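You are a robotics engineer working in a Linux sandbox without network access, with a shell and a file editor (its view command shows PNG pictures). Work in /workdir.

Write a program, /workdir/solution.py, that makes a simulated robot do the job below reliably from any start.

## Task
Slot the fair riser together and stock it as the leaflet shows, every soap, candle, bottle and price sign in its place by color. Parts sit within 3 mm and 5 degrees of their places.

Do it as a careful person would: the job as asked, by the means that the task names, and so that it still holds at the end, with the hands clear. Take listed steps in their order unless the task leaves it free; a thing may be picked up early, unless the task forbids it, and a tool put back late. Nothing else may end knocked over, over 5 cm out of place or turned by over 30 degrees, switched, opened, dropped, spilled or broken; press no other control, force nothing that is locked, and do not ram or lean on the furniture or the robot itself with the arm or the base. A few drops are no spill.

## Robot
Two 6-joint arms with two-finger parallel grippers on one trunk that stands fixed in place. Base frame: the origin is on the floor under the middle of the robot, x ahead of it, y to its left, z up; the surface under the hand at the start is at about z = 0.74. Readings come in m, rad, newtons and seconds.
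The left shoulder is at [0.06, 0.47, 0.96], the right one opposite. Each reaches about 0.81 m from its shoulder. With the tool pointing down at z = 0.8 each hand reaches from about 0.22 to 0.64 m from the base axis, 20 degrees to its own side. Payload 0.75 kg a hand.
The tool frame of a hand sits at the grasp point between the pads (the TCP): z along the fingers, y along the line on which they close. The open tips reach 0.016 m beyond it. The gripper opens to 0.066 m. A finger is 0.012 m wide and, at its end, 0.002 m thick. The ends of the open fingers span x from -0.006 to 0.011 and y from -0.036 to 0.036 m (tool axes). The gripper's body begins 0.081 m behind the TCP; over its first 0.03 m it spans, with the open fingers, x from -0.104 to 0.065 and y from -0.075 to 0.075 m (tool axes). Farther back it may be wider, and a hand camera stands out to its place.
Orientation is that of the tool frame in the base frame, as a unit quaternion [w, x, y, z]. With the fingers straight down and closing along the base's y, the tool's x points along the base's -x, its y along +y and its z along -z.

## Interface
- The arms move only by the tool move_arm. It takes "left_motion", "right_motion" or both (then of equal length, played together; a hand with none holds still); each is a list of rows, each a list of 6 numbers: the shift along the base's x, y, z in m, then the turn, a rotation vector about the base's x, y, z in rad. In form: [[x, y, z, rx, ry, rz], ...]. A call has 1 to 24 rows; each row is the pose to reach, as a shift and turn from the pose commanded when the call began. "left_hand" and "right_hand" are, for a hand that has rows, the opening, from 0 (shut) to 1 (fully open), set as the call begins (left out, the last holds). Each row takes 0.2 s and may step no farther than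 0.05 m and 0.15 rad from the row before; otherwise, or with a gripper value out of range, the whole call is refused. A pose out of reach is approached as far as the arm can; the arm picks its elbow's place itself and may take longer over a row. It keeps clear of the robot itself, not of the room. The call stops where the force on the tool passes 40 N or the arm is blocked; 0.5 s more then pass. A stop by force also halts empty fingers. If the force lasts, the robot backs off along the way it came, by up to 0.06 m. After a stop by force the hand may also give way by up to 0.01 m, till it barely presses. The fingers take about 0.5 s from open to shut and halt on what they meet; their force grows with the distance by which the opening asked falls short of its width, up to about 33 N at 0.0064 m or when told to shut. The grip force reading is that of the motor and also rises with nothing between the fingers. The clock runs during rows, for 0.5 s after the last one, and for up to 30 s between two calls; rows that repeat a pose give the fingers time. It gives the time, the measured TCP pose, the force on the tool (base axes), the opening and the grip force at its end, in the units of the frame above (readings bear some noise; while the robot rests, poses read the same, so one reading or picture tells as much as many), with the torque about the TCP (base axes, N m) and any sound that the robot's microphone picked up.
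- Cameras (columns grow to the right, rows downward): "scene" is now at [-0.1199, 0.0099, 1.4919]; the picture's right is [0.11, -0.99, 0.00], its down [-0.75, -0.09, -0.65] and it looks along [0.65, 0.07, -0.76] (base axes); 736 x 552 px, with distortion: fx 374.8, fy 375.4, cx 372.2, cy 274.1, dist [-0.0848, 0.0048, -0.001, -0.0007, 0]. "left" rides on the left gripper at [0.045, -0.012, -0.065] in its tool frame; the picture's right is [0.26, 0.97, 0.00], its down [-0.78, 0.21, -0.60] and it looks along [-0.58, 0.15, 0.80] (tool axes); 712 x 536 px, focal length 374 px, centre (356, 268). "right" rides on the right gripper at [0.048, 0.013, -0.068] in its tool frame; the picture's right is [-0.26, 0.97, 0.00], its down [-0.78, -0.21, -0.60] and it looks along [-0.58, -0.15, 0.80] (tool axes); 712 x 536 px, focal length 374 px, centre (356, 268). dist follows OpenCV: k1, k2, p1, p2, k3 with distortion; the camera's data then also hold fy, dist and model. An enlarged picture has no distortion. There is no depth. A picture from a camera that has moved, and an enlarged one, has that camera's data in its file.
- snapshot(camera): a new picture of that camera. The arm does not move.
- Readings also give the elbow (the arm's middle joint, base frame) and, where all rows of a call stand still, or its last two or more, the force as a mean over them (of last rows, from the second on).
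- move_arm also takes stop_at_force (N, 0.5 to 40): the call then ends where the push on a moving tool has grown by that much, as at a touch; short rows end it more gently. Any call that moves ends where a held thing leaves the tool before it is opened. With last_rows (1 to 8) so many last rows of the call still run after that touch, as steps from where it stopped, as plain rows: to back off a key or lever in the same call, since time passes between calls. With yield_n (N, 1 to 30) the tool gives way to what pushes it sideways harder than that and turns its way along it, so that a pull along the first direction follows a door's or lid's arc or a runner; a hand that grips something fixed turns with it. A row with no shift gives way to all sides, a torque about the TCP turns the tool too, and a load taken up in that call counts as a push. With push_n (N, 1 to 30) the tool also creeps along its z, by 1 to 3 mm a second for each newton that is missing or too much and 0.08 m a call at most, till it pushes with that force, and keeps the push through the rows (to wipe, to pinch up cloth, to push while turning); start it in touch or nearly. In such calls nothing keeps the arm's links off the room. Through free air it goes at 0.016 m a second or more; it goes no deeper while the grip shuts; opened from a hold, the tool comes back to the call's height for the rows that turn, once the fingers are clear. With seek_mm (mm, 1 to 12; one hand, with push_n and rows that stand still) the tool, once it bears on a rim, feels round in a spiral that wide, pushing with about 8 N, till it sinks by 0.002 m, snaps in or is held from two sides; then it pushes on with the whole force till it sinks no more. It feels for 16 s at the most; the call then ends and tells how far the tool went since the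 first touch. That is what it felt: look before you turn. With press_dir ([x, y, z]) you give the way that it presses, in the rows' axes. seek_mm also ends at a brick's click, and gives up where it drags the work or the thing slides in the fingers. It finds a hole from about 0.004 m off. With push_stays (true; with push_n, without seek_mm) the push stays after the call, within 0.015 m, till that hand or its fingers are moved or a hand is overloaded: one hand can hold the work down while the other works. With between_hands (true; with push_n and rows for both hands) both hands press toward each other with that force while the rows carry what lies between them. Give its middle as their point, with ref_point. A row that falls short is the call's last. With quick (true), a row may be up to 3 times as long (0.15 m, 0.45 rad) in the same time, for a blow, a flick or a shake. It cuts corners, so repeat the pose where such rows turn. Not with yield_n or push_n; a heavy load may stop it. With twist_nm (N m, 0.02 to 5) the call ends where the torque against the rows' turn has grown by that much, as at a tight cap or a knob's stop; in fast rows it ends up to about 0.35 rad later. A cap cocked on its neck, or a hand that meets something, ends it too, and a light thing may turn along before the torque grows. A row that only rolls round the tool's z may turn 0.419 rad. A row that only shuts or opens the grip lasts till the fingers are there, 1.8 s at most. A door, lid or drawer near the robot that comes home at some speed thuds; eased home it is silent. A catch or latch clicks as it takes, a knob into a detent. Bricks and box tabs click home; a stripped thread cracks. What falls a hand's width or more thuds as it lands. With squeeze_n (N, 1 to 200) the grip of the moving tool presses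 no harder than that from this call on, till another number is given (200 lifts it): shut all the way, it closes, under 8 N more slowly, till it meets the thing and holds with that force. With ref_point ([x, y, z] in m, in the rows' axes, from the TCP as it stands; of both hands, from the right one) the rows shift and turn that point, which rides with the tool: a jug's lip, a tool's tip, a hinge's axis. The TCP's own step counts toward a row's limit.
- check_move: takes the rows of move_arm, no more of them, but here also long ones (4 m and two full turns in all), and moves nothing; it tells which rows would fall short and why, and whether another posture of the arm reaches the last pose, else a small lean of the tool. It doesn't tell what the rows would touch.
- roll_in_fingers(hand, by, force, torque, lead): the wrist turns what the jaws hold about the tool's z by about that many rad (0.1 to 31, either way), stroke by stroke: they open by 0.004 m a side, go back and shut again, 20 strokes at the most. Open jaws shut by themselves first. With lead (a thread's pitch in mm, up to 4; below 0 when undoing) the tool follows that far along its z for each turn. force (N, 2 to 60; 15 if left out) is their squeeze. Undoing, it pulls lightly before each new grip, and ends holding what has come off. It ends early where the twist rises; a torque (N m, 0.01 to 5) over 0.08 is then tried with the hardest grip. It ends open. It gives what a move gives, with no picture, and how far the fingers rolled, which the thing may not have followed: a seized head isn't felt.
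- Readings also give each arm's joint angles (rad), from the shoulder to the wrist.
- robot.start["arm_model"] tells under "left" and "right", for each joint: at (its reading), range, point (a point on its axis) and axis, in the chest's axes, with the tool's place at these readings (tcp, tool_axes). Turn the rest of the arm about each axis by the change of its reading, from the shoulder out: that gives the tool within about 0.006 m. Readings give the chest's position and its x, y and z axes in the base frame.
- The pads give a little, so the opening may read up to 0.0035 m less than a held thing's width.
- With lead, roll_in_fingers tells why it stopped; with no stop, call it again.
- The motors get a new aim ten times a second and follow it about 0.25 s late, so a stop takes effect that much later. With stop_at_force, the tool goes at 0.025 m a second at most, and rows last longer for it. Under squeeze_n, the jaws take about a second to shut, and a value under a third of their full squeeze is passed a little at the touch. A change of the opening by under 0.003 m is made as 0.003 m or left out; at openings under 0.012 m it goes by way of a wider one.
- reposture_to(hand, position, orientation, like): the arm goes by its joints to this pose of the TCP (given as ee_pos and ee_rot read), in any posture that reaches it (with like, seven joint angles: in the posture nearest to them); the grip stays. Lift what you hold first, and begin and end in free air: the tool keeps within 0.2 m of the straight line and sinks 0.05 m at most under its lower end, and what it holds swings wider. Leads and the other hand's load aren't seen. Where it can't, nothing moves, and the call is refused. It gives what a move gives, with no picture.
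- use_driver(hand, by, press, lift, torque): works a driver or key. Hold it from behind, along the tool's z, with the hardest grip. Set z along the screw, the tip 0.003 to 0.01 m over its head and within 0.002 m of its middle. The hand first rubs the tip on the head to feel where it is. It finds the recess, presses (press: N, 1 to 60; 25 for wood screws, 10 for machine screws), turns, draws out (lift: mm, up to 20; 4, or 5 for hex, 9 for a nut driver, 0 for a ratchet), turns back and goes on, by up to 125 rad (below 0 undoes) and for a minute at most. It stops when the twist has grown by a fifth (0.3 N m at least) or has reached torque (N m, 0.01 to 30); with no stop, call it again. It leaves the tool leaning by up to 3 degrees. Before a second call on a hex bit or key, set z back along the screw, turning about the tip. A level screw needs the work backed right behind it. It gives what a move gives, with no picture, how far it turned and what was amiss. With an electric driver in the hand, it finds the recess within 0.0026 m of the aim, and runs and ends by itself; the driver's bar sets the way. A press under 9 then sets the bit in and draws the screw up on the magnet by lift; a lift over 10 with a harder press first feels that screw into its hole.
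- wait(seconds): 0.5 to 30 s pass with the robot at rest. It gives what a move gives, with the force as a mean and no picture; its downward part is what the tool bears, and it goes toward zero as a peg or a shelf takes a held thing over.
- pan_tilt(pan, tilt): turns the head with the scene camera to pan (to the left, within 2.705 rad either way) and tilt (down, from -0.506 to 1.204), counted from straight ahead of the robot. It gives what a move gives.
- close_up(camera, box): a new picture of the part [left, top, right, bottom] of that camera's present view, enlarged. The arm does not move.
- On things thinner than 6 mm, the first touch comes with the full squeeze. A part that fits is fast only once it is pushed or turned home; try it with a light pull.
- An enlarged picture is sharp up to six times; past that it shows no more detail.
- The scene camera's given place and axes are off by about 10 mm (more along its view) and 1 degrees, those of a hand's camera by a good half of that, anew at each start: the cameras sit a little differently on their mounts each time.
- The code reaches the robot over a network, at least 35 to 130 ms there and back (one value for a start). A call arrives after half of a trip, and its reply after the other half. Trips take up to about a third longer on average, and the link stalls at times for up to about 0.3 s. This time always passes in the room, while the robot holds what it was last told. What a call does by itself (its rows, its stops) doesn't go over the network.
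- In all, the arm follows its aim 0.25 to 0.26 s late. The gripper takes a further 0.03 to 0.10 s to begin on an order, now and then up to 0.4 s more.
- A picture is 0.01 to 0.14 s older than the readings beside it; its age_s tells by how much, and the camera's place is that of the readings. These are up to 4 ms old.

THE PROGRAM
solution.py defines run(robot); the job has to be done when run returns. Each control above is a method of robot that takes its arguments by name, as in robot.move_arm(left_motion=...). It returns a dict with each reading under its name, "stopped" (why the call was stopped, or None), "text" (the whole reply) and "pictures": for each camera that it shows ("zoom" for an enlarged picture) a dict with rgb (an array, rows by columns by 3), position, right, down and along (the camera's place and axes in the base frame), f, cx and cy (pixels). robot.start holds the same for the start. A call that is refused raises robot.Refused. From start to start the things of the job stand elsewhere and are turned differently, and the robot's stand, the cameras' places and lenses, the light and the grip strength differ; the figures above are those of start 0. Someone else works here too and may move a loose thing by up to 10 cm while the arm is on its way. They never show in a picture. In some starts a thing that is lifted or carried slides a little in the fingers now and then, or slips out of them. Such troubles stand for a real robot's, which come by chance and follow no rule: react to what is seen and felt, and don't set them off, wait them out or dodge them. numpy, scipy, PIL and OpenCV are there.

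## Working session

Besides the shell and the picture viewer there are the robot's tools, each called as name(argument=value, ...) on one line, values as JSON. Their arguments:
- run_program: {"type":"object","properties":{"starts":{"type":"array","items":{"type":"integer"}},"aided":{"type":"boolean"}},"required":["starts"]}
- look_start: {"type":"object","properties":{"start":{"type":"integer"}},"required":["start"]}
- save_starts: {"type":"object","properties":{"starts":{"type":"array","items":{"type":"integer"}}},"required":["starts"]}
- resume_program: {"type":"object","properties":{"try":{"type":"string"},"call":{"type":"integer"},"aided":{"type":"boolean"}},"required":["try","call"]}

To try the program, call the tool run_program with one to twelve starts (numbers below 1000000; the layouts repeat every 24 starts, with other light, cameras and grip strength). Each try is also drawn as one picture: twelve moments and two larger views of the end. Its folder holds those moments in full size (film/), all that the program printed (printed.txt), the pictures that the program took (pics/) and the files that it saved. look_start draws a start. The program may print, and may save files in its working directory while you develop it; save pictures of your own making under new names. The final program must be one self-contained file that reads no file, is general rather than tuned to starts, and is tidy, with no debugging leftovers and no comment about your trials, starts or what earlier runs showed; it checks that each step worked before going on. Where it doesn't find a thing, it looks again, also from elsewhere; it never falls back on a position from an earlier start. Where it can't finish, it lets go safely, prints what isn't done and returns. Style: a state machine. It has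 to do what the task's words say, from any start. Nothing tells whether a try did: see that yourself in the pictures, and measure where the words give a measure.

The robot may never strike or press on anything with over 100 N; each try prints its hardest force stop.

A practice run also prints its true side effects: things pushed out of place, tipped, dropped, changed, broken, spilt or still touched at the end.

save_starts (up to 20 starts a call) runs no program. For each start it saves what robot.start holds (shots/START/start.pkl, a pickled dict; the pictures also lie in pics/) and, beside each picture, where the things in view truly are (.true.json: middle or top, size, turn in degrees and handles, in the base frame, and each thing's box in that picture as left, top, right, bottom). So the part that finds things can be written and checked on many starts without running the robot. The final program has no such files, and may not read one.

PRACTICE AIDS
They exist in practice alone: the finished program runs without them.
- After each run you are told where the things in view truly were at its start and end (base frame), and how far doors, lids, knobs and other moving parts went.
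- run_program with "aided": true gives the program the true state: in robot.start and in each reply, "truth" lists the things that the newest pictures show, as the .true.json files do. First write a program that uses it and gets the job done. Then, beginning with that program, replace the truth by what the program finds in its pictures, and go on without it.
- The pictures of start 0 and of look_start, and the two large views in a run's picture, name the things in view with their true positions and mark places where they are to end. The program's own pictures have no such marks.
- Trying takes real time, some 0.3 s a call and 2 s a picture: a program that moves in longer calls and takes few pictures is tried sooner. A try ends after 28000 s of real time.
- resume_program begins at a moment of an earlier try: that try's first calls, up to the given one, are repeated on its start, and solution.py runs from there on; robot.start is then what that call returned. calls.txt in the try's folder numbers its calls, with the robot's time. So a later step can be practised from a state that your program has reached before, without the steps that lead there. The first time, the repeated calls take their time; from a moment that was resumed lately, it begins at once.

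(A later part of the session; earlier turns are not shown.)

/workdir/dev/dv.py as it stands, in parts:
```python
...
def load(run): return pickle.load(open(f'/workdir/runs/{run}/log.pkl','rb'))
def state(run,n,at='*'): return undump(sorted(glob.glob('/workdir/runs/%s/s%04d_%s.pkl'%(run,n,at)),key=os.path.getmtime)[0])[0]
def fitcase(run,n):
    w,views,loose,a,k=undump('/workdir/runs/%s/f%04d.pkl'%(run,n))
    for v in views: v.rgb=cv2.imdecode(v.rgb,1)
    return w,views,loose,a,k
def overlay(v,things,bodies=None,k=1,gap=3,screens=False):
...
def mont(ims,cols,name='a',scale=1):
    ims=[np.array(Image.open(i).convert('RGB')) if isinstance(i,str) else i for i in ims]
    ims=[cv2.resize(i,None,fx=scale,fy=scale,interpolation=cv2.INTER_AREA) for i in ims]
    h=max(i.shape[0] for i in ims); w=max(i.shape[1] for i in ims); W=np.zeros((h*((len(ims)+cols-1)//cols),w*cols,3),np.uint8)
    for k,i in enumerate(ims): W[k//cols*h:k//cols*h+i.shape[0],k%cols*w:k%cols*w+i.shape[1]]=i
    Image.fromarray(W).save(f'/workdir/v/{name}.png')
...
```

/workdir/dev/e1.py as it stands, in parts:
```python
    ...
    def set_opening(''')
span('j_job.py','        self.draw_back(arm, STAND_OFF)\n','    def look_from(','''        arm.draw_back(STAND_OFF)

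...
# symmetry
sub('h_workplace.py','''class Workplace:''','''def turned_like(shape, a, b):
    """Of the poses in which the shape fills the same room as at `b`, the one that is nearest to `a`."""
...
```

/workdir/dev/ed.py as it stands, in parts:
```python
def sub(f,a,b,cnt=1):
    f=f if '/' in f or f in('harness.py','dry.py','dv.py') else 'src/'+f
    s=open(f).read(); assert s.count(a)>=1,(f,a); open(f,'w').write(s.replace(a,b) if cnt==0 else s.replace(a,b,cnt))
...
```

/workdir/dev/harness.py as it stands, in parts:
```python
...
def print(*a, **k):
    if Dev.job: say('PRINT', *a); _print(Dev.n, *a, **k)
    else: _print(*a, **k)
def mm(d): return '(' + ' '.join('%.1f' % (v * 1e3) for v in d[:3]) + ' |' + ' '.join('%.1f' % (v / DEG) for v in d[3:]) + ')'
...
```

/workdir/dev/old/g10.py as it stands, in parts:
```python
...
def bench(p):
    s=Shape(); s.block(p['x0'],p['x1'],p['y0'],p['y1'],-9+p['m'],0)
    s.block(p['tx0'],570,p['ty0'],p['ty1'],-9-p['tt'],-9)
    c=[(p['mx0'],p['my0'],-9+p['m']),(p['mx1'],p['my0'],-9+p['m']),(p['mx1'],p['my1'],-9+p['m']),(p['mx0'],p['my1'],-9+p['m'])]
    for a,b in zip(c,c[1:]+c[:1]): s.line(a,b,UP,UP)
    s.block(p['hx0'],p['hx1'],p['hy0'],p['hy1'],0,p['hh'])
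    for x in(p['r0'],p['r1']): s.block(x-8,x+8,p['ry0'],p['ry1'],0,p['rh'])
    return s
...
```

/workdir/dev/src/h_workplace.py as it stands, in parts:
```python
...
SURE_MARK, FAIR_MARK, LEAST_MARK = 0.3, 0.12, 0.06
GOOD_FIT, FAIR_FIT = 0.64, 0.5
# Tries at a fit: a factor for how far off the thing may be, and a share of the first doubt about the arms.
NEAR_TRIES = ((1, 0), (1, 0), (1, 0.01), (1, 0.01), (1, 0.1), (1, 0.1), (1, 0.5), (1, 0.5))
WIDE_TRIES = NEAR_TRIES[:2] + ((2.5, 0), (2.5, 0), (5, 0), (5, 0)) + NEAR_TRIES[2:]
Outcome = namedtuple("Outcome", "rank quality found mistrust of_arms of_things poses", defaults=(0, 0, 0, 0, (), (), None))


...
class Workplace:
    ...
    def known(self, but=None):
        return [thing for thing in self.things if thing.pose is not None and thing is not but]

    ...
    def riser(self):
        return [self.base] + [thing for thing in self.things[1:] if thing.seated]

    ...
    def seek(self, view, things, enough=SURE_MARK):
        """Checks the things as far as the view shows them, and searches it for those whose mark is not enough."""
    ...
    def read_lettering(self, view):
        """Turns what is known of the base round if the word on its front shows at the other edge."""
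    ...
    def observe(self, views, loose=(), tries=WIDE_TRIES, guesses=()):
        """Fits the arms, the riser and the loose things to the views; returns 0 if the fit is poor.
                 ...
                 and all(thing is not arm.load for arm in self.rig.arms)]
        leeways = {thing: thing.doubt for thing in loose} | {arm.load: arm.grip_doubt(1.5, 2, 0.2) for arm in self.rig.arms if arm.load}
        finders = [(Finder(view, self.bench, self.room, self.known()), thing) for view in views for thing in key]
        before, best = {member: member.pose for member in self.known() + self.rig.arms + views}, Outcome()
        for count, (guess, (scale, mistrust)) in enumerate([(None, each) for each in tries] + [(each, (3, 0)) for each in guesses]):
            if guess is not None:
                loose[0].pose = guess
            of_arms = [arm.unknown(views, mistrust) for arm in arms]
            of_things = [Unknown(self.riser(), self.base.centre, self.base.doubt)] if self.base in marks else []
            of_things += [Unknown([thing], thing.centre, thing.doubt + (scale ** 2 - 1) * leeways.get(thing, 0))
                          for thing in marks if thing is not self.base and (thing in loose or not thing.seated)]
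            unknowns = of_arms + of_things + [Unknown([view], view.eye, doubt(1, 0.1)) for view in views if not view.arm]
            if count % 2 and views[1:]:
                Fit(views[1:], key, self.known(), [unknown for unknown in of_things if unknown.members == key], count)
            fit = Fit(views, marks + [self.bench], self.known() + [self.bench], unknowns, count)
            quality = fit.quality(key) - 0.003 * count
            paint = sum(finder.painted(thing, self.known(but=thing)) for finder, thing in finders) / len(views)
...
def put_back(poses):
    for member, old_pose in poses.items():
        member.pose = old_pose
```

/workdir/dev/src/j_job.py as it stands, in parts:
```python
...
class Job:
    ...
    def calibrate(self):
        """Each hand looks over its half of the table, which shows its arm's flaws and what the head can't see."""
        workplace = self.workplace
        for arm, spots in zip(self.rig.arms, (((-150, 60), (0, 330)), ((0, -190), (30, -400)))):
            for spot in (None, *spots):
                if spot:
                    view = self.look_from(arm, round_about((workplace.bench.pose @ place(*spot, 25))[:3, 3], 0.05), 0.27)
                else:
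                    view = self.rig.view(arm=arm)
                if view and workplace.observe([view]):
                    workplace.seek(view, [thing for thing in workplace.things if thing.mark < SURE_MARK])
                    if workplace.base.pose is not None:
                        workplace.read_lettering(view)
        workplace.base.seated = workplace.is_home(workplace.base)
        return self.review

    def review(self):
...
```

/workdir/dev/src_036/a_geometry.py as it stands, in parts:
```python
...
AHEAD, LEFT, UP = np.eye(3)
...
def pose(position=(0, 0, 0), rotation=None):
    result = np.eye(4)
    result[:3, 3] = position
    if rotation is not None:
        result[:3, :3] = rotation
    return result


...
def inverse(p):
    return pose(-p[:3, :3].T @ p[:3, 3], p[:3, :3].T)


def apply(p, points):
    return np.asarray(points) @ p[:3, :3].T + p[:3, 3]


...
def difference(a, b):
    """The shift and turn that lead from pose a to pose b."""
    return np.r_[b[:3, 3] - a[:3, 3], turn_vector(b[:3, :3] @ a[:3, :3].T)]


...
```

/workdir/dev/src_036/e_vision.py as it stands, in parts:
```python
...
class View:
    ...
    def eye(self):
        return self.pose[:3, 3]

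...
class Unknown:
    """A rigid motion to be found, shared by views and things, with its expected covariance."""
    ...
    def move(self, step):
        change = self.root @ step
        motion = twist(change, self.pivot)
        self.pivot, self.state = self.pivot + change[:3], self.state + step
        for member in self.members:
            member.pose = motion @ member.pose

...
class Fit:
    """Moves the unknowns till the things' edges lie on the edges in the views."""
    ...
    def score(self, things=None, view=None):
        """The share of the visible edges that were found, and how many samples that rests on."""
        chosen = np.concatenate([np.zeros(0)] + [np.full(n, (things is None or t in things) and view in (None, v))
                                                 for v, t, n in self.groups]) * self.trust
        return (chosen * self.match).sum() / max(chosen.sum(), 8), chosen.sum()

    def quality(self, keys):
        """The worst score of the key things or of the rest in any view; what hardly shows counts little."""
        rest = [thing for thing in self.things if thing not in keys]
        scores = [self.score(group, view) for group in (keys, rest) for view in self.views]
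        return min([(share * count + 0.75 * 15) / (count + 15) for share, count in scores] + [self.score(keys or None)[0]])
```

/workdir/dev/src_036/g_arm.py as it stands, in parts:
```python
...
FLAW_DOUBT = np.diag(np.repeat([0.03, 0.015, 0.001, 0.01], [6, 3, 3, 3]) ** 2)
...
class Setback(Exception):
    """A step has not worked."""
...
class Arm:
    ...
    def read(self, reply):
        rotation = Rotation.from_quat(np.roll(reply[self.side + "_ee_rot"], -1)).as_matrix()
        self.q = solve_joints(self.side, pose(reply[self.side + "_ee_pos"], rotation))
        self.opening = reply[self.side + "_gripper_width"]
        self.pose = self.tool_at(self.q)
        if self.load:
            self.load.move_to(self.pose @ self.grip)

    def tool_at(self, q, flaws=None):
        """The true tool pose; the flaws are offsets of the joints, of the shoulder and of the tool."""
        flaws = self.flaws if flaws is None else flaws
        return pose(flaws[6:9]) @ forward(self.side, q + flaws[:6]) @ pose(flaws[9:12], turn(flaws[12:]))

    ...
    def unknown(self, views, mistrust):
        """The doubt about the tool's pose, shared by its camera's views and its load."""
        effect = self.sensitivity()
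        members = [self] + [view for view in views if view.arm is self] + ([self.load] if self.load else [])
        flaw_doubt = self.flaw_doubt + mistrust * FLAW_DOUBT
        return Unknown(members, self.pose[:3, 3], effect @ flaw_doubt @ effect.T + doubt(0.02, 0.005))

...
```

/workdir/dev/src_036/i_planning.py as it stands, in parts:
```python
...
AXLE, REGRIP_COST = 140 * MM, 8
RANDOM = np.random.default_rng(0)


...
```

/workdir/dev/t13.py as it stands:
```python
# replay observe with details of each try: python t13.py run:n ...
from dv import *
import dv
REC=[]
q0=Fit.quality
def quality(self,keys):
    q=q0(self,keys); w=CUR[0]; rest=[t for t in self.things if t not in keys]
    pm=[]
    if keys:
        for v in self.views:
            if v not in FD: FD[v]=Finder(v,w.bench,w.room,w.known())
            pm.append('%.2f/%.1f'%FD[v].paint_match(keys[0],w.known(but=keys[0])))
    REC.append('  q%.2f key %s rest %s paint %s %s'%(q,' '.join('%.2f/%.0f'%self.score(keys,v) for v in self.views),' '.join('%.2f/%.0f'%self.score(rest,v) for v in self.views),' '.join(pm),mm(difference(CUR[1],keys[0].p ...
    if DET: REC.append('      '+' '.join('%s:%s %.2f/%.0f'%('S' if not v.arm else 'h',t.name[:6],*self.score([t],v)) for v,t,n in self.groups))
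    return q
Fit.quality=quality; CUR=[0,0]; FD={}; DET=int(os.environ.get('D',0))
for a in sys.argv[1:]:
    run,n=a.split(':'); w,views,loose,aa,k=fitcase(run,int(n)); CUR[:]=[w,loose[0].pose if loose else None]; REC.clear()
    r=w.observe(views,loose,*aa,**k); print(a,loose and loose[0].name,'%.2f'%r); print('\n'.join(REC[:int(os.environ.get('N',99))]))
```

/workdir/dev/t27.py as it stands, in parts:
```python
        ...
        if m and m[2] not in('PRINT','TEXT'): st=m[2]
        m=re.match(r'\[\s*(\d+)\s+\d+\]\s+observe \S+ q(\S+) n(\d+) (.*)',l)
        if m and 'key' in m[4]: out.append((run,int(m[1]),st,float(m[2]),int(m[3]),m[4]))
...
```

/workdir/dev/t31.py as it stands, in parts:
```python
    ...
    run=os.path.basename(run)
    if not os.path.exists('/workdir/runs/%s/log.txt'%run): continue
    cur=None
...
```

View /workdir/v/a.png

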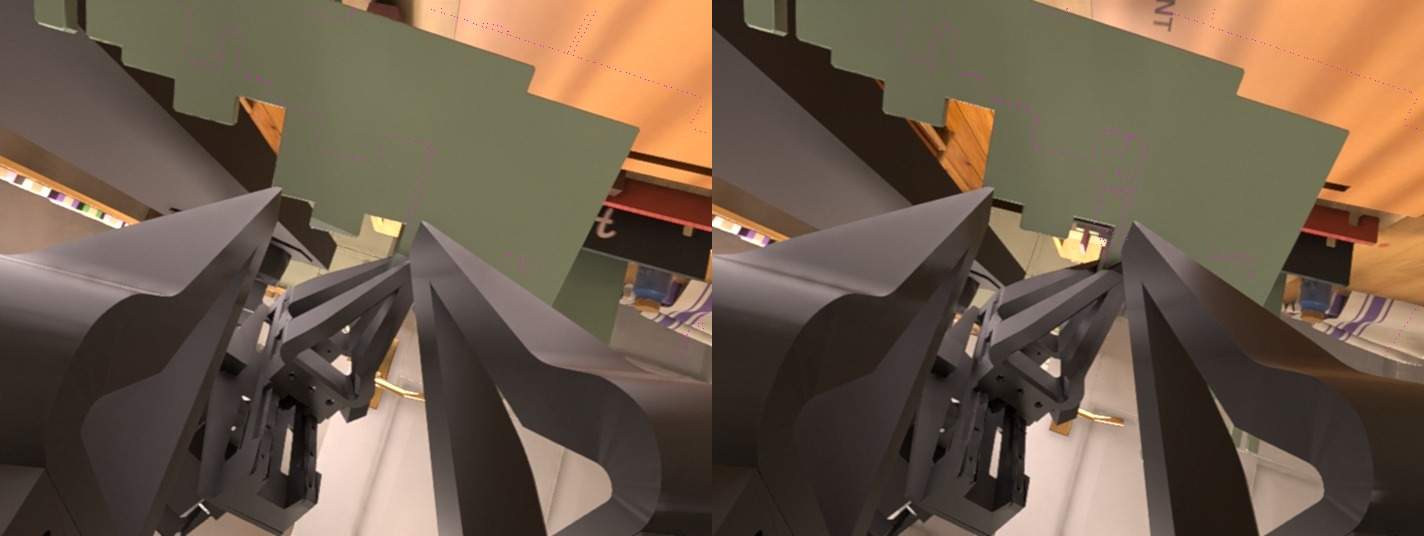

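```bash
cd /workdir/dev; python - <<'E'
from dv import *
ims=[]
for n in (8,10,12):
    w,views,loose,a,k=fitcase('036_start52',n); v=views[0]; w.observe(views,loose,*a,**k)
    ims.append(overlay(v,w.known()+[w.bench],screens=True))
a=w.rig.arms[0]; L=pickle.load(open('/workdir/runs/036_start52/lenses.pkl','rb'))
print(a.mount[:3,3]*1e3,a.mount[:3,2],a.flaws*1e3); print(w.rig.arms[1].mount[:3,3]*1e3,w.rig.arms[1].mount[:3,2])
mont(ims,2)
E
python t13.py 036_start52:8 036_start52:10 | cut -c1-60
```

```text
[ 53.65 -11.73 -73.95] [-0.58  0.16  0.8 ] [ 23.57 -26.19   5.76  48.09  -2.5   -1.47 -27.29   0.71  -9.28   0.13  -0.03   0.01   3.5   -2.93   0.17]
[ 49.38  14.79 -81.38] [-0.57 -0.15  0.81]
036_start52:8 [] 0.54
  q0.54 key 0.00/0 rest 0.54/444 paint  
  q0.53 key 0.00/0 rest 0.53/440 paint  
  q0.41 key 0.00/0 rest 0.41/408 paint  
  q0.33 key 0.00/0 rest 0.33/430 paint  
  q0.54 key 0.00/0 rest 0.54/443 paint  
  q0.55 key 0.00/0 rest 0.55/441 paint  
  q0.54 key 0.00/0 rest 0.54/443 paint  
  q0.54 key 0.00/0 rest 0.54/442 paint  
  q0.41 key 0.00/0 rest 0.41/408 paint  
  q0.53 key 0.00/0 rest 0.53/443 paint  
  q0.26 key 0.00/0 rest 0.26/541 paint  
  q0.52 key 0.00/0 rest 0.52/443 paint  
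036_start52:10 [] 0.50
  q0.50 key 0.00/0 rest 0.50/356 paint  
  q0.50 key 0.00/0 rest 0.50/354 paint  
  q0.51 key 0.00/0 rest 0.51/359 paint  
  q0.51 key 0.00/0 rest 0.51/351 paint  
  q0.50 key 0.00/0 rest 0.50/365 paint  
  q0.51 key 0.00/0 rest 0.51/376 paint  
  q0.50 key 0.00/0 rest 0.50/359 paint  
  q0.50 key 0.00/0 rest 0.50/352 paint  
  q0.49 key 0.00/0 rest 0.49/379 paint  
  q0.51 key 0.00/0 rest 0.51/363 paint  
  q0.51 key 0.00/0 rest 0.51/368 paint  
  q0.50 key 0.00/0 rest 0.50/364 paint  
```

View /workdir/v/a.png

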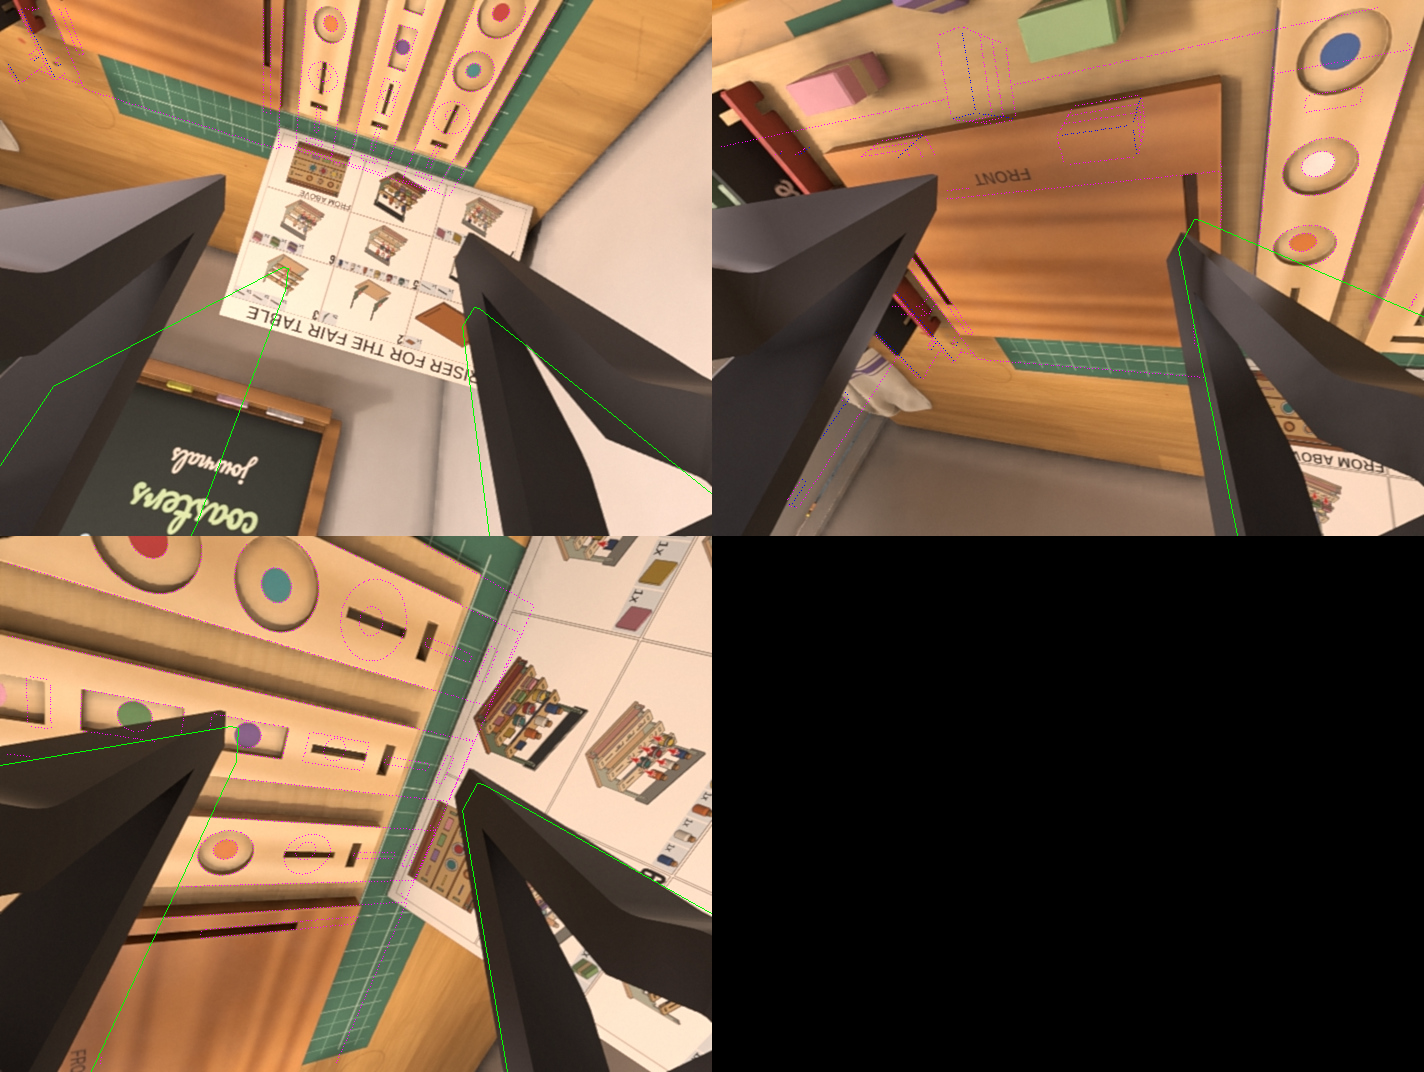

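```bash
cd /workdir/dev; cat > t35.py <<'E'
from dv import *
def tries(run,n,N=24,amp=1.0,verbose=True):
    w,views,loose,a,k=fitcase(run,n); arm=views[0].arm
    marks=[t for t in w.known() if t.mark>SURE_MARK and t.shape.radius>0.1]
    before={m:m.pose for m in w.known()+w.rig.arms+views}; out=[]; t0=time.time()
    for c in range(N):
        u=arm.unknown(views,0); U=[u]+[Unknown([t],t.centre,t.doubt) for t in marks]
        if c: u.move(amp*np.random.default_rng(c).standard_normal(6))
        f=Fit(views,marks+[w.bench],w.known()+[w.bench],U,c); out.append((f.quality([]),mm(difference(before[arm],arm.pose)),np.linalg.norm(u.state),f.score()[1])); put_back(before)
    return out,(time.time()-t0)/N
if sys.argv[0].endswith('t35.py'):
    for amp in (0,1,1.5):
        o,t=tries('036_start52',8,amp=amp); print(amp,'%.2fs'%t,np.array([x[0] for x in o])); print('   ',max(o))
E
python t35.py; grep -h -A8 "CALIBRATE" /workdir/runs/03[56]_start*/log.txt | grep observe | awk '{print $5,$6}' | sort | uniq -c | sort -k2 | awk '{printf "%s:%s:%s ",$2,$3,$1}'
```

```text
0 0.21s [0.54 0.53 0.41 0.33 0.54 0.55 0.41 0.55 0.34 0.55 0.55 0.54 0.54 0.53 0.55 0.54 0.55 0.53 0.33 0.54 0.54 0.55 0.53 0.41]
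    (np.float64(0.549585141415603), '(-37.1 -13.5 -1.0 |-2.9 -1.0 -2.1)', np.float64(2.732085204825311), np.float64(441.3392522161427))
1 0.19s [0.54 0.53 0.55 0.22 0.41 0.52 0.31 0.75 0.34 0.37 0.41 0.32 0.3  0.75 0.33 0.35 0.54 0.29 0.54 0.53 0.53 0.32 0.24 0.75]
    (np.float64(0.75), '(30.2 -19.6 -0.5 |-2.3 -0.0 -2.3)', np.float64(2.478722946878951), np.float64(276.77983287053206))
1.5 0.19s [0.54 0.54 0.54 0.4  0.41 0.53 0.25 0.33 0.41 0.27 0.31 0.28 0.25 0.41 0.41 0.54 0.3  0.4  0.54 0.55 0.3  0.26 0.55 0.41]
    (np.float64(0.5474079222439279), '(-37.3 -15.6 -2.2 |-2.7 -1.1 -1.8)', np.float64(2.6116158086717847), np.float64(441.3323068001754))
0.1s:q0.75:27 0.2s:q0.73:1 0.2s:q0.75:61 0.5s:q0.75:1 1.8s:q0.55:1 2.1s:q0.51:1 2.2s:q0.55:1 2.3s:q0.51:1 FAILED:[0.36:1 
```

```bash
cd /workdir/dev; cat > t36.py <<'E'
# first calibration of an arm from each of its looks, with reset flaws
from dv import *
import re
def tries(run,n,N,amp):
    w,views,loose,a,k=fitcase(run,n); arm=views[0].arm
    if run=='036_start52' and n in(10,12): w0=fitcase(run,8)[0]; [setattr(t,'pose',t0.pose) or setattr(t,'doubt',t0.doubt) for t,t0 in zip(w.things,w0.things)]
    old=arm.pose; arm.flaws=np.zeros(15); arm.flaw_doubt=FLAW_DOUBT.copy(); arm.pose=arm.tool_at(arm.q); views[0].pose=arm.pose@arm.mount
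    for b in views[0].screens[:2]: b.pose=arm.pose@inverse(old)@b.pose
    marks=[t for t in w.known() if t.mark>SURE_MARK and t.shape.radius>0.1]
    before={m:m.pose for m in w.known()+w.rig.arms+views}; out=[]
    for c in range(N):
        u=arm.unknown(views,0); U=[u]+[Unknown([t],t.centre,t.doubt) for t in marks]
        if c: u.move(amp*np.random.default_rng(c).standard_normal(6))
        f=Fit(views,marks+[w.bench],w.known()+[w.bench],U,c); out.append(f.quality([])); put_back(before)
    return np.array(out)
for run in sys.argv[1:]:
    L=open('/workdir/runs/%s/log.txt'%run).read(); L=L[L.index('CALIBRATE'):L.index('REVIEW')]
    print(run[4:],' | '.join('%d: %.2f %d max bad %.2f'%(n,o[0],(o[1:]>.68).sum(),o[o<.68].max(initial=0)) for n in map(int,re.findall(r'\[\s*(\d+)\s+\d+\]\s+observe',L)) for o in [tries(run,n,9,1)]),flush=True)
E
(python t36.py 036_start{52,48,49,54,55,56} > a1.txt & python t36.py 036_start{57,58,60,64,66,70} > a2.txt; wait); cat a1.txt a2.txt | sed 's/max bad//g'
```

```text
start52 8: 0.54 1  0.55 | 10: 0.30 0  0.52 | 12: 0.25 2  0.37 | 13: 0.75 7  0.54 | 16: 0.74 6  0.55 | 18: 0.49 0  0.50
start48 8: 0.75 3  0.39 | 10: 0.75 7  0.50 | 12: 0.75 4  0.48 | 13: 0.75 6  0.41 | 16: 0.75 6  0.36 | 18: 0.75 2  0.31
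start49 8: 0.75 7  0.58 | 10: 0.75 6  0.24 | 12: 0.75 6  0.28 | 13: 0.75 7  0.59 | 16: 0.73 5  0.35 | 18: 0.73 7  0.16
start54 8: 0.75 4  0.47 | 10: 0.75 5  0.50 | 12: 0.75 6  0.20 | 13: 0.75 7  0.26 | 16: 0.75 7  0.30 | 18: 0.75 4  0.51
start55 8: 0.75 6  0.38 | 10: 0.62 0  0.62 | 12: 0.23 4  0.33 | 13: 0.75 6  0.37 | 16: 0.75 7  0.37 | 18: 0.59 0  0.59
start56 8: 0.75 1  0.51 | 10: 0.75 8  0.00 | 12: 0.75 5  0.45 | 13: 0.75 8  0.00 | 16: 0.75 7  0.24 | 18: 0.75 1  0.49
start57 8: 0.75 6  0.57 | 10: 0.75 7  0.15 | 12: 0.75 6  0.23 | 13: 0.75 6  0.32 | 16: 0.73 7  0.42 | 18: 0.63 0  0.63
start58 8: 0.75 3  0.46 | 10: 0.75 7  0.17 | 12: 0.75 6  0.26 | 13: 0.75 8  0.00 | 16: 0.74 6  0.22 | 18: 0.75 4  0.33
start60 8: 0.75 6  0.37 | 10: 0.75 8  0.00 | 12: 0.75 6  0.29 | 13: 0.75 5  0.37 | 16: 0.68 0  0.68 | 18: 0.71 7  0.20
start64 8: 0.75 3  0.47 | 10: 0.75 6  0.24 | 12: 0.75 5  0.55 | 13: 0.75 7  0.28 | 16: 0.75 7  0.30 | 18: 0.71 5  0.28
start66 8: 0.75 3  0.47 | 10: 0.75 8  0.00 | 12: 0.75 4  0.44 | 13: 0.75 5  0.36 | 16: 0.75 7  0.35 | 18: 0.75 2  0.32
start70 8: 0.75 7  0.38 | 10: 0.75 8  0.00 | 12: 0.75 6  0.19 | 13: 0.73 7  0.24 | 16: 0.68 0  0.68 | 18: 0.62 0  0.62
```

```bash
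cd /workdir/dev; python - <<'E'
from ed import *
sub('h_workplace.py','''# Tries at a fit: a factor for how far off the thing may be, and a share of the first doubt about the arms.
NEAR_TRIES = ((1, 0), (1, 0), (1, 0.01), (1, 0.01), (1, 0.1), (1, 0.1), (1, 0.5), (1, 0.5))
''','''# Tries at a fit: a factor for how far off the thing may be, and a share of the first doubt about the arms.
# With the whole of that doubt, a try begins at a random pose of the arm.
NEAR_TRIES = ((1, 0), (1, 0), (1, 0.01), (1, 0.01), (1, 0.1), (1, 0.1), (1, 0.5), (1, 1))
FIRST_TRIES = ((1, 0.01),) + ((1, 1),) * 23
''')
sub('h_workplace.py','''            of_things = [Unknown(self.riser()''','''            for unknown in of_arms * (mistrust == 1):
                unknown.move(RANDOM.normal(0, 0.7, 6))
            of_things = [Unknown(self.riser()''')
sub('j_job.py','''            for spot in (None, *spots):
''','''            tries = FIRST_TRIES
            for spot in (None, *spots):
''')
sub('j_job.py','''                if view and workplace.observe([view]):
                    workplace.seek(view, [thing for''','''                if view and workplace.observe([view], tries=tries):
                    tries = NEAR_TRIES
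                    workplace.seek(view, [thing for''')
sub('j_job.py','''                        workplace.read_lettering(view)
''','''                        workplace.read_lettering(view)
            if tries is FIRST_TRIES:
                raise Setback(f"the {arm.side} hand's camera does not make out the table")
''')
sub('i_planning.py','RANDOM = np.random.default_rng(0)\n','')
E
head -30 src/a_geometry.py; W=200 bash ex.sh 036_start54 350 376 | grep -v "move" | head -30;  W=200 bash ex.sh 036_start54 530 545 | grep -v "move" | head
```

```text
"""Slots the fair riser together and stocks it as the leaflet shows."""
import heapq
import itertools
from collections import Counter, namedtuple
from contextlib import suppress
from functools import cache, cached_property, partial

import cv2
import numpy as np
from scipy.sparse.csgraph import shortest_path
from scipy.spatial import ConvexHull
from scipy.spatial.distance import cdist
from scipy.spatial.transform import Rotation

MM = 0.001
DEG = np.pi / 180
AHEAD, LEFT, UP = np.eye(3)


# ---------------------------------------------------------------- poses

def unit(v):
    v = np.asarray(v, float)
    return v / np.linalg.norm(v)


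def turn(vector):
    return cv2.Rodrigues(np.asarray(vector, float).reshape(3, 1))[0]


[ 350 612] obs q0.84 n1 S:0.86/665 key 0.93/59 r:0.86/318 key 0.97/22 rail(-0.3 -0.3 -0.6 |-0.4 -0.4 -0.1) right side(-0.1 -0.1 -0.0 |0.1 -0.0 -0.0) right(-0.3 0.7 0.5 |0.1 -0.0 0.0)
[ 350 612] to seat (-0.3 -0.2 -0.6 |-0.4 -0.4 -0.0) misfit 0.37
[ 350 612] REVIEW rail right 
[ 354 616] obs q0.75 n1 S:0.86/1058 
[ 354 616] PLAN blue bottle right 
[ 354 616] pick ('right', 'cost 5.7', 'at [ 0. 0. 11.] z [0. 0.97 0.26] y [-1. 0. 0.]') 0.3s
[ 354 616] APPROACH blue bottle right at [ 0. 0. 11.] z [0. 0.97 0.26] y [-1. 0. 0.]
[ 357 622] obs q0.69 n1 r:0.72/149 key 0.69/127 blue bottle(-0.5 -0.3 -0.1 |-0.0 0.2 -0.2) right(0.1 -0.4 0.6 |0.0 -0.0 -0.1)
[ 360 626] obs q0.74 n1 r:0.76/170 key 0.74/148 blue bottle(-0.0 0.3 0.2 |-0.0 0.2 -0.2)
[ 360 626] GRASP blue bottle right 
[ 363 631] ROUTE blue bottle right 
[ 363 631] HAND_OVER blue bottle right 
[ 364 633] TEXT ['stopped in row 5 (right hand): the held thing left the tool
[ 364 633] PRINT hand_over: the right arm stopped: stopped in row 5 (right hand): the held thing left the tool
[ 364 633] RECOVER blue bottle right 
[ 366 637] REVIEW blue bottle right 
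[ 371 641] obs q0.75 n1 S:0.86/1057 
[ 371 641] seek blbo 0.52 LY
[ 371 641] LOCATE blue bottle right 
[ 374 648] obs q0.75 n1 r:0.98/9 
[ 374 648] seek blbo 0.60 LY MOVED 22
[ 374 648] obs q0.75 n1 r:0.78/82 key 0.75/73 blue bottle(0.0 0.0 -0.1 |0.1 0.1 -0.0)
[ 374 648] PLAN blue bottle right 
[ 374 648] pick None 0.0s
[ 374 648] pick None 0.0s
[ 374 648] PRINT plan: no way to take the blue bottle
[ 374 648] RECOVER blue bottle right 
[ 374 648] REVIEW blue bottle right 
[ 534 914] obs q0.75 n1 S:0.86/928 
[ 534 914] LOCATE blue bottle right 
[ 537 920] obs q0.75 n1 r:0.96/14 right(0.8 -0.5 0.8 |0.1 -0.2 -0.1)
[ 537 920] seek blbo 0.39 LY
[ 537 920] obs q0.78 n1 r:0.81/94 key 0.78/80 blue bottle(0.1 -0.1 -0.0 |-0.1 0.0 -0.2)
[ 537 920] PLAN blue bottle right 
[ 537 920] pick None 0.0s
[ 537 920] pick None 0.0s
[ 537 920] PRINT plan: no way to take the blue bottle
[ 537 920] RECOVER blue bottle right 
```

```bash
cd /workdir/dev; python - <<'E'
from ed import *
sub('a_geometry.py','AHEAD, LEFT, UP = np.eye(3)\n','AHEAD, LEFT, UP = np.eye(3)\nRANDOM = np.random.default_rng(0)\n')
E
python t13.py 036_start52:8 | tail -3; python - <<'E'
from dv import *
R='/workdir/runs/036_start54/'
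j=state('036_start54',374,'plan'); t=j.thing; print(t.centre,t.pose[:3,2],j.workplace.bench.pose[:3,3])
j2=state('036_start54',363,'hand_over'); print(j2.thing.centre, apply(j2.goal,t.shape.centre))
a=cv2.imread(R+'o0371_seek.jpg')[...,::-1]; b=cv2.imread(R+'o0374_obs.jpg')[...,::-1]
mont([cv2.resize(a,None,fx=.6,fy=.6),b],2,scale=0.8)
E
cat src/d_parts.py | sed -n 95,226p
```

```text
  q0.53 key 0.00/0 rest 0.53/443 paint  
  q0.26 key 0.00/0 rest 0.26/541 paint  
  q0.54 key 0.00/0 rest 0.54/443 paint  
[ 0.65 -0.22  0.75] [-0.9  -0.42 -0.13] [0.44 0.07 0.75]
[ 0.62 -0.29  0.78] [0.34 0.08 0.95]
    shape.pinch([(x, 0, 10) for x in (-85, 85, -105, 105, -125, 125)], LEFT, 58)
    shape.pinch([(x, y, 6) for x in (0, -63, 63) for y in (-20, 20)], UP, 12, 2)
    shape.wall([(0, 0, 15)], AHEAD, {"soap": 15, "candle": 17.5, "bottle": 25.5}[goods])
    shape.set_feet(-136, 136)
    shape.rests = (0.8, 0.07, 0.07, 0, 0, 0.06)
    shape.stands_alone = shape.bears_things = True
    return shape


def board_shape(paint, height, notch):
    """The rail or the header: a long board with two notches below."""
    shape = Shape()
    shape.plate(6, [-155, height, 155], [-155, 0, -140.6, notch, -131.4, 0, 131.4, notch, 140.6, 0, 155])
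    shape.coat(paint)
    shape.set_feet(-136, 136)
    along = (0, -20, 20, -40, 40, -70, 70)
    shape.pinch([(x, 0, z) for x in along for z in (height + 1, height - 7, 9)], LEFT, 6)
    shape.pinch([(x, y, height / 2) for x in along for y in (0, 6.5)], UP, height, 1)
    shape.symmetries = HALF_TURNS
    return shape


def sign_shape(colour):
    shape = Shape()
    shape.plate(5, [-21, 40, 21], [-21, 0, 21], 0.7)
    shape.coat(colour)
    shape.set_feet(-21, 21)
    shape.pinch([(x, 0, z) for x in (0, -13, 13) for z in (32, 20, 8)], LEFT, 5)
    shape.pinch([(0, y, z) for y in (0, 7) for z in (31, 22)], AHEAD, 42, 0.7)
    shape.pinch([(0, 0, 20), (0, 7, 20)], UP, 40, 0.7)
    shape.symmetries = HALF_TURNS
    return shape


def soap_shape(colour):
    shape = Shape()
    shape.block(-23, 23, -10, 10, 0, 42, chamfer=1)
    for z, (x, y) in itertools.product((15.2, 26.8), ((23, 10), (-23, -10))):
        shape.line((x, y, z), (-x, y, z), *[np.sign(y) * LEFT] * 2)
        shape.line((x, y, z), (x, -y, z), *[np.sign(x) * AHEAD] * 2)
    shape.coat(colour, lambda x, y, z: abs(z - 21) > 7)
    shape.nearly_square()
    shape.set_feet(-23, 23)
    upside_down = pose([0, 0, 0.042], about(0, np.pi))
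    shape.symmetries = np.concatenate([HALF_TURNS, HALF_TURNS @ upside_down])
    shape.pinch([(0, 0, 21), (0, 0, 30), (-9, 0, 30), (9, 0, 30)], LEFT, 20)
    shape.pinch([(0, 0, 21), (0, 0, 30)], AHEAD, 46, 0.2)
    shape.pinch([(0, 0, 21)], UP, 42, 0.2)
    shape.stands_alone = True
    return shape


def candle_shape(colour):
    shape = Shape()
    shape.lathe([(0, 0, False), (21.2, 0, False), (22, 0.8, False), (22.1, 23.5, True), (22.1, 33.4, True),
                 (21.5, 34, False), (16, 34, True), (0, 34, False)])
    shape.drum((22.5, 0), (22.5, 34))
    shape.coat(colour, lambda x, y, z: (z < 21) | (np.hypot(x, y) < 13))
    shape.coat("tin", lambda x, y, z: (z > 33.9) & (np.hypot(x, y) > 16.5))
    shape.pinch([(0, 0, 17), (0, 0, 24)], LEFT, 44.4)
    shape.pinch([(0, 0, 17), (0, 10, 17)], UP, 34, 0.5)
    shape.stands_alone = True
    return shape


def bottle_shape(colour):
    shape = Shape()
    shape.lathe([(0, 0, False), (16.5, 0, False), (18, 1.5, False), (18, 41.5, False), (16, 45.5, False),
                 (13, 48.5, False), (11.9, 52, True), (12.5, 61.6, True), (0, 61.6, False)])
    shape.drum((18.4, 0), (18.4, 42), (13, 49))
    shape.drum((12.3, 49), (12.7, 61.6))
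    shape.coat(colour, lambda x, y, z: z < 47)
    shape.pinch([(0, 0, 33), (0, 0, 24), (0, 0, 11)], LEFT, 36)
    shape.rests = (0.6, 0.1, 0.1, 0.1, 0.1, 0)
    shape.stands_alone = True
    return shape


def hand_shape(side):
    """The gripper's body, its two cameras and the wrist, in the tool frame."""
    shape = Shape()
    shape.solid(-22, 22, -75, 75, -104, -81)
    shape.solid(-31, 31, -40, 40, -104, -81)
    shape.solid(-42, 14, -19, 19, -140, -104)
    shape.solid(-75, -40, -19, 19, -141, -120)
    shape.solid(-116, -68, -24, 24, -143, -102)
    shape.solid(31, 67, -17 + 12 * MIRROR[side], 17 + 12 * MIRROR[side], -102, -75)
    shape.drum((35, -200), (35, -140))
    return shape


def finger_shape(sign):
    """The finger on the tool's +y or -y side when shut, with the edges that the hand's camera sees."""
    shape = Shape()
    shape.solids.append(Solid([(x, sign * y, z) for z, x0, x1, y0, y1 in FINGER_SECTIONS
                               for x in (x0, x1) for y in (y0, y1)]))
    tip, heel, back = (7.97, 0.47, 16), (-1.92, 0.26, 15.65), (8.04, 2.27, 16)
    for a, b in ((back, (14.4, 15.29, -15)), (heel, (-16.14, 4.14, -25)), (tip, heel), (tip, (13.9, 3.82, -15))):
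        shape.line(np.multiply(a, (1, sign, 1)), np.multiply(b, (1, sign, 1)), AHEAD, -UP)
    return shape


def bare_shape(*bounds):
    shape = Shape()
    for each in bounds:
        shape.solid(*each)
    return shape


def hand_spheres(side):
    """Spheres that fill the hand: x, y, z, radius, and the share of the opening by which each moves along y."""
    rows = [(x, y, -92.5, 15, 0) for x in (-10, 10) for y in np.linspace(-62, 62, 7)]
    rows += [(x, y, -92.5, 15, 0) for x in (-19, 19) for y in (-27, 0, 27)]
    rows += [(x, y, -122, 24, 0) for x in (-98, -86) for y in (-7, 7)]
    rows += [(x, y + 12 * MIRROR[side], -88, 16, 0) for x in (43, 54) for y in (-4, 4)]
    rows += [(-14, 0, -122, 27, 0), (-55, 0, -130, 20, 0), (0, 0, -165, 40, 0), (0, 0, -200, 42, 0)]
    for z in (15, 10, 4, -4, -15, -27, -41, -56, -70):
        x0, x1, y0, y1 = (np.interp(z, FINGER_SECTIONS[:, 0], column) for column in FINGER_SECTIONS.T[1:])
        r = (y1 - y0) / 2
        rows += [(x, sign * (y0 + r), z, r, sign / 2) for x in np.linspace(x0 + r, x1 - r, 3) for sign in (-1, 1)]
    return np.array(rows) * (MM, MM, MM, MM, 1)


FINGER_SECTIONS = np.array([(-81, -21, 21, 9, 28), (-50, -27, 27, 7, 28), (-35, -21, 20, 5.5, 24),
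                            (-15, -13, 14.4, 3.6, 15.3), (16, -2, 8, 0.3, 2.3)])
HANDS = {side: hand_shape(side) for side in MIRROR}
HAND_SPHERES = {side: hand_spheres(side) for side in MIRROR}
FINGERS = {sign: finger_shape(sign) for sign in (-1, 1)}
FOREARM_SHAPE = bare_shape((-22, 22, -22, 22, -30, 200), (-45, 45, -45, 45, 180, 325), (-40, 40, -40, 40, -40, 70))
FOREARM_SPHERES = np.array([(60, 40), (100, 30), (135, 30), (170, 30), (220, 55), (290, 55)]) * MM
UPPER_ARM_SHAPE = bare_shape((-70, 25, -30, 30, -60, 310))
DECK = Body("deck", bare_shape((-300, 182, -610, 610, 500, 834)), np.eye(4))
```

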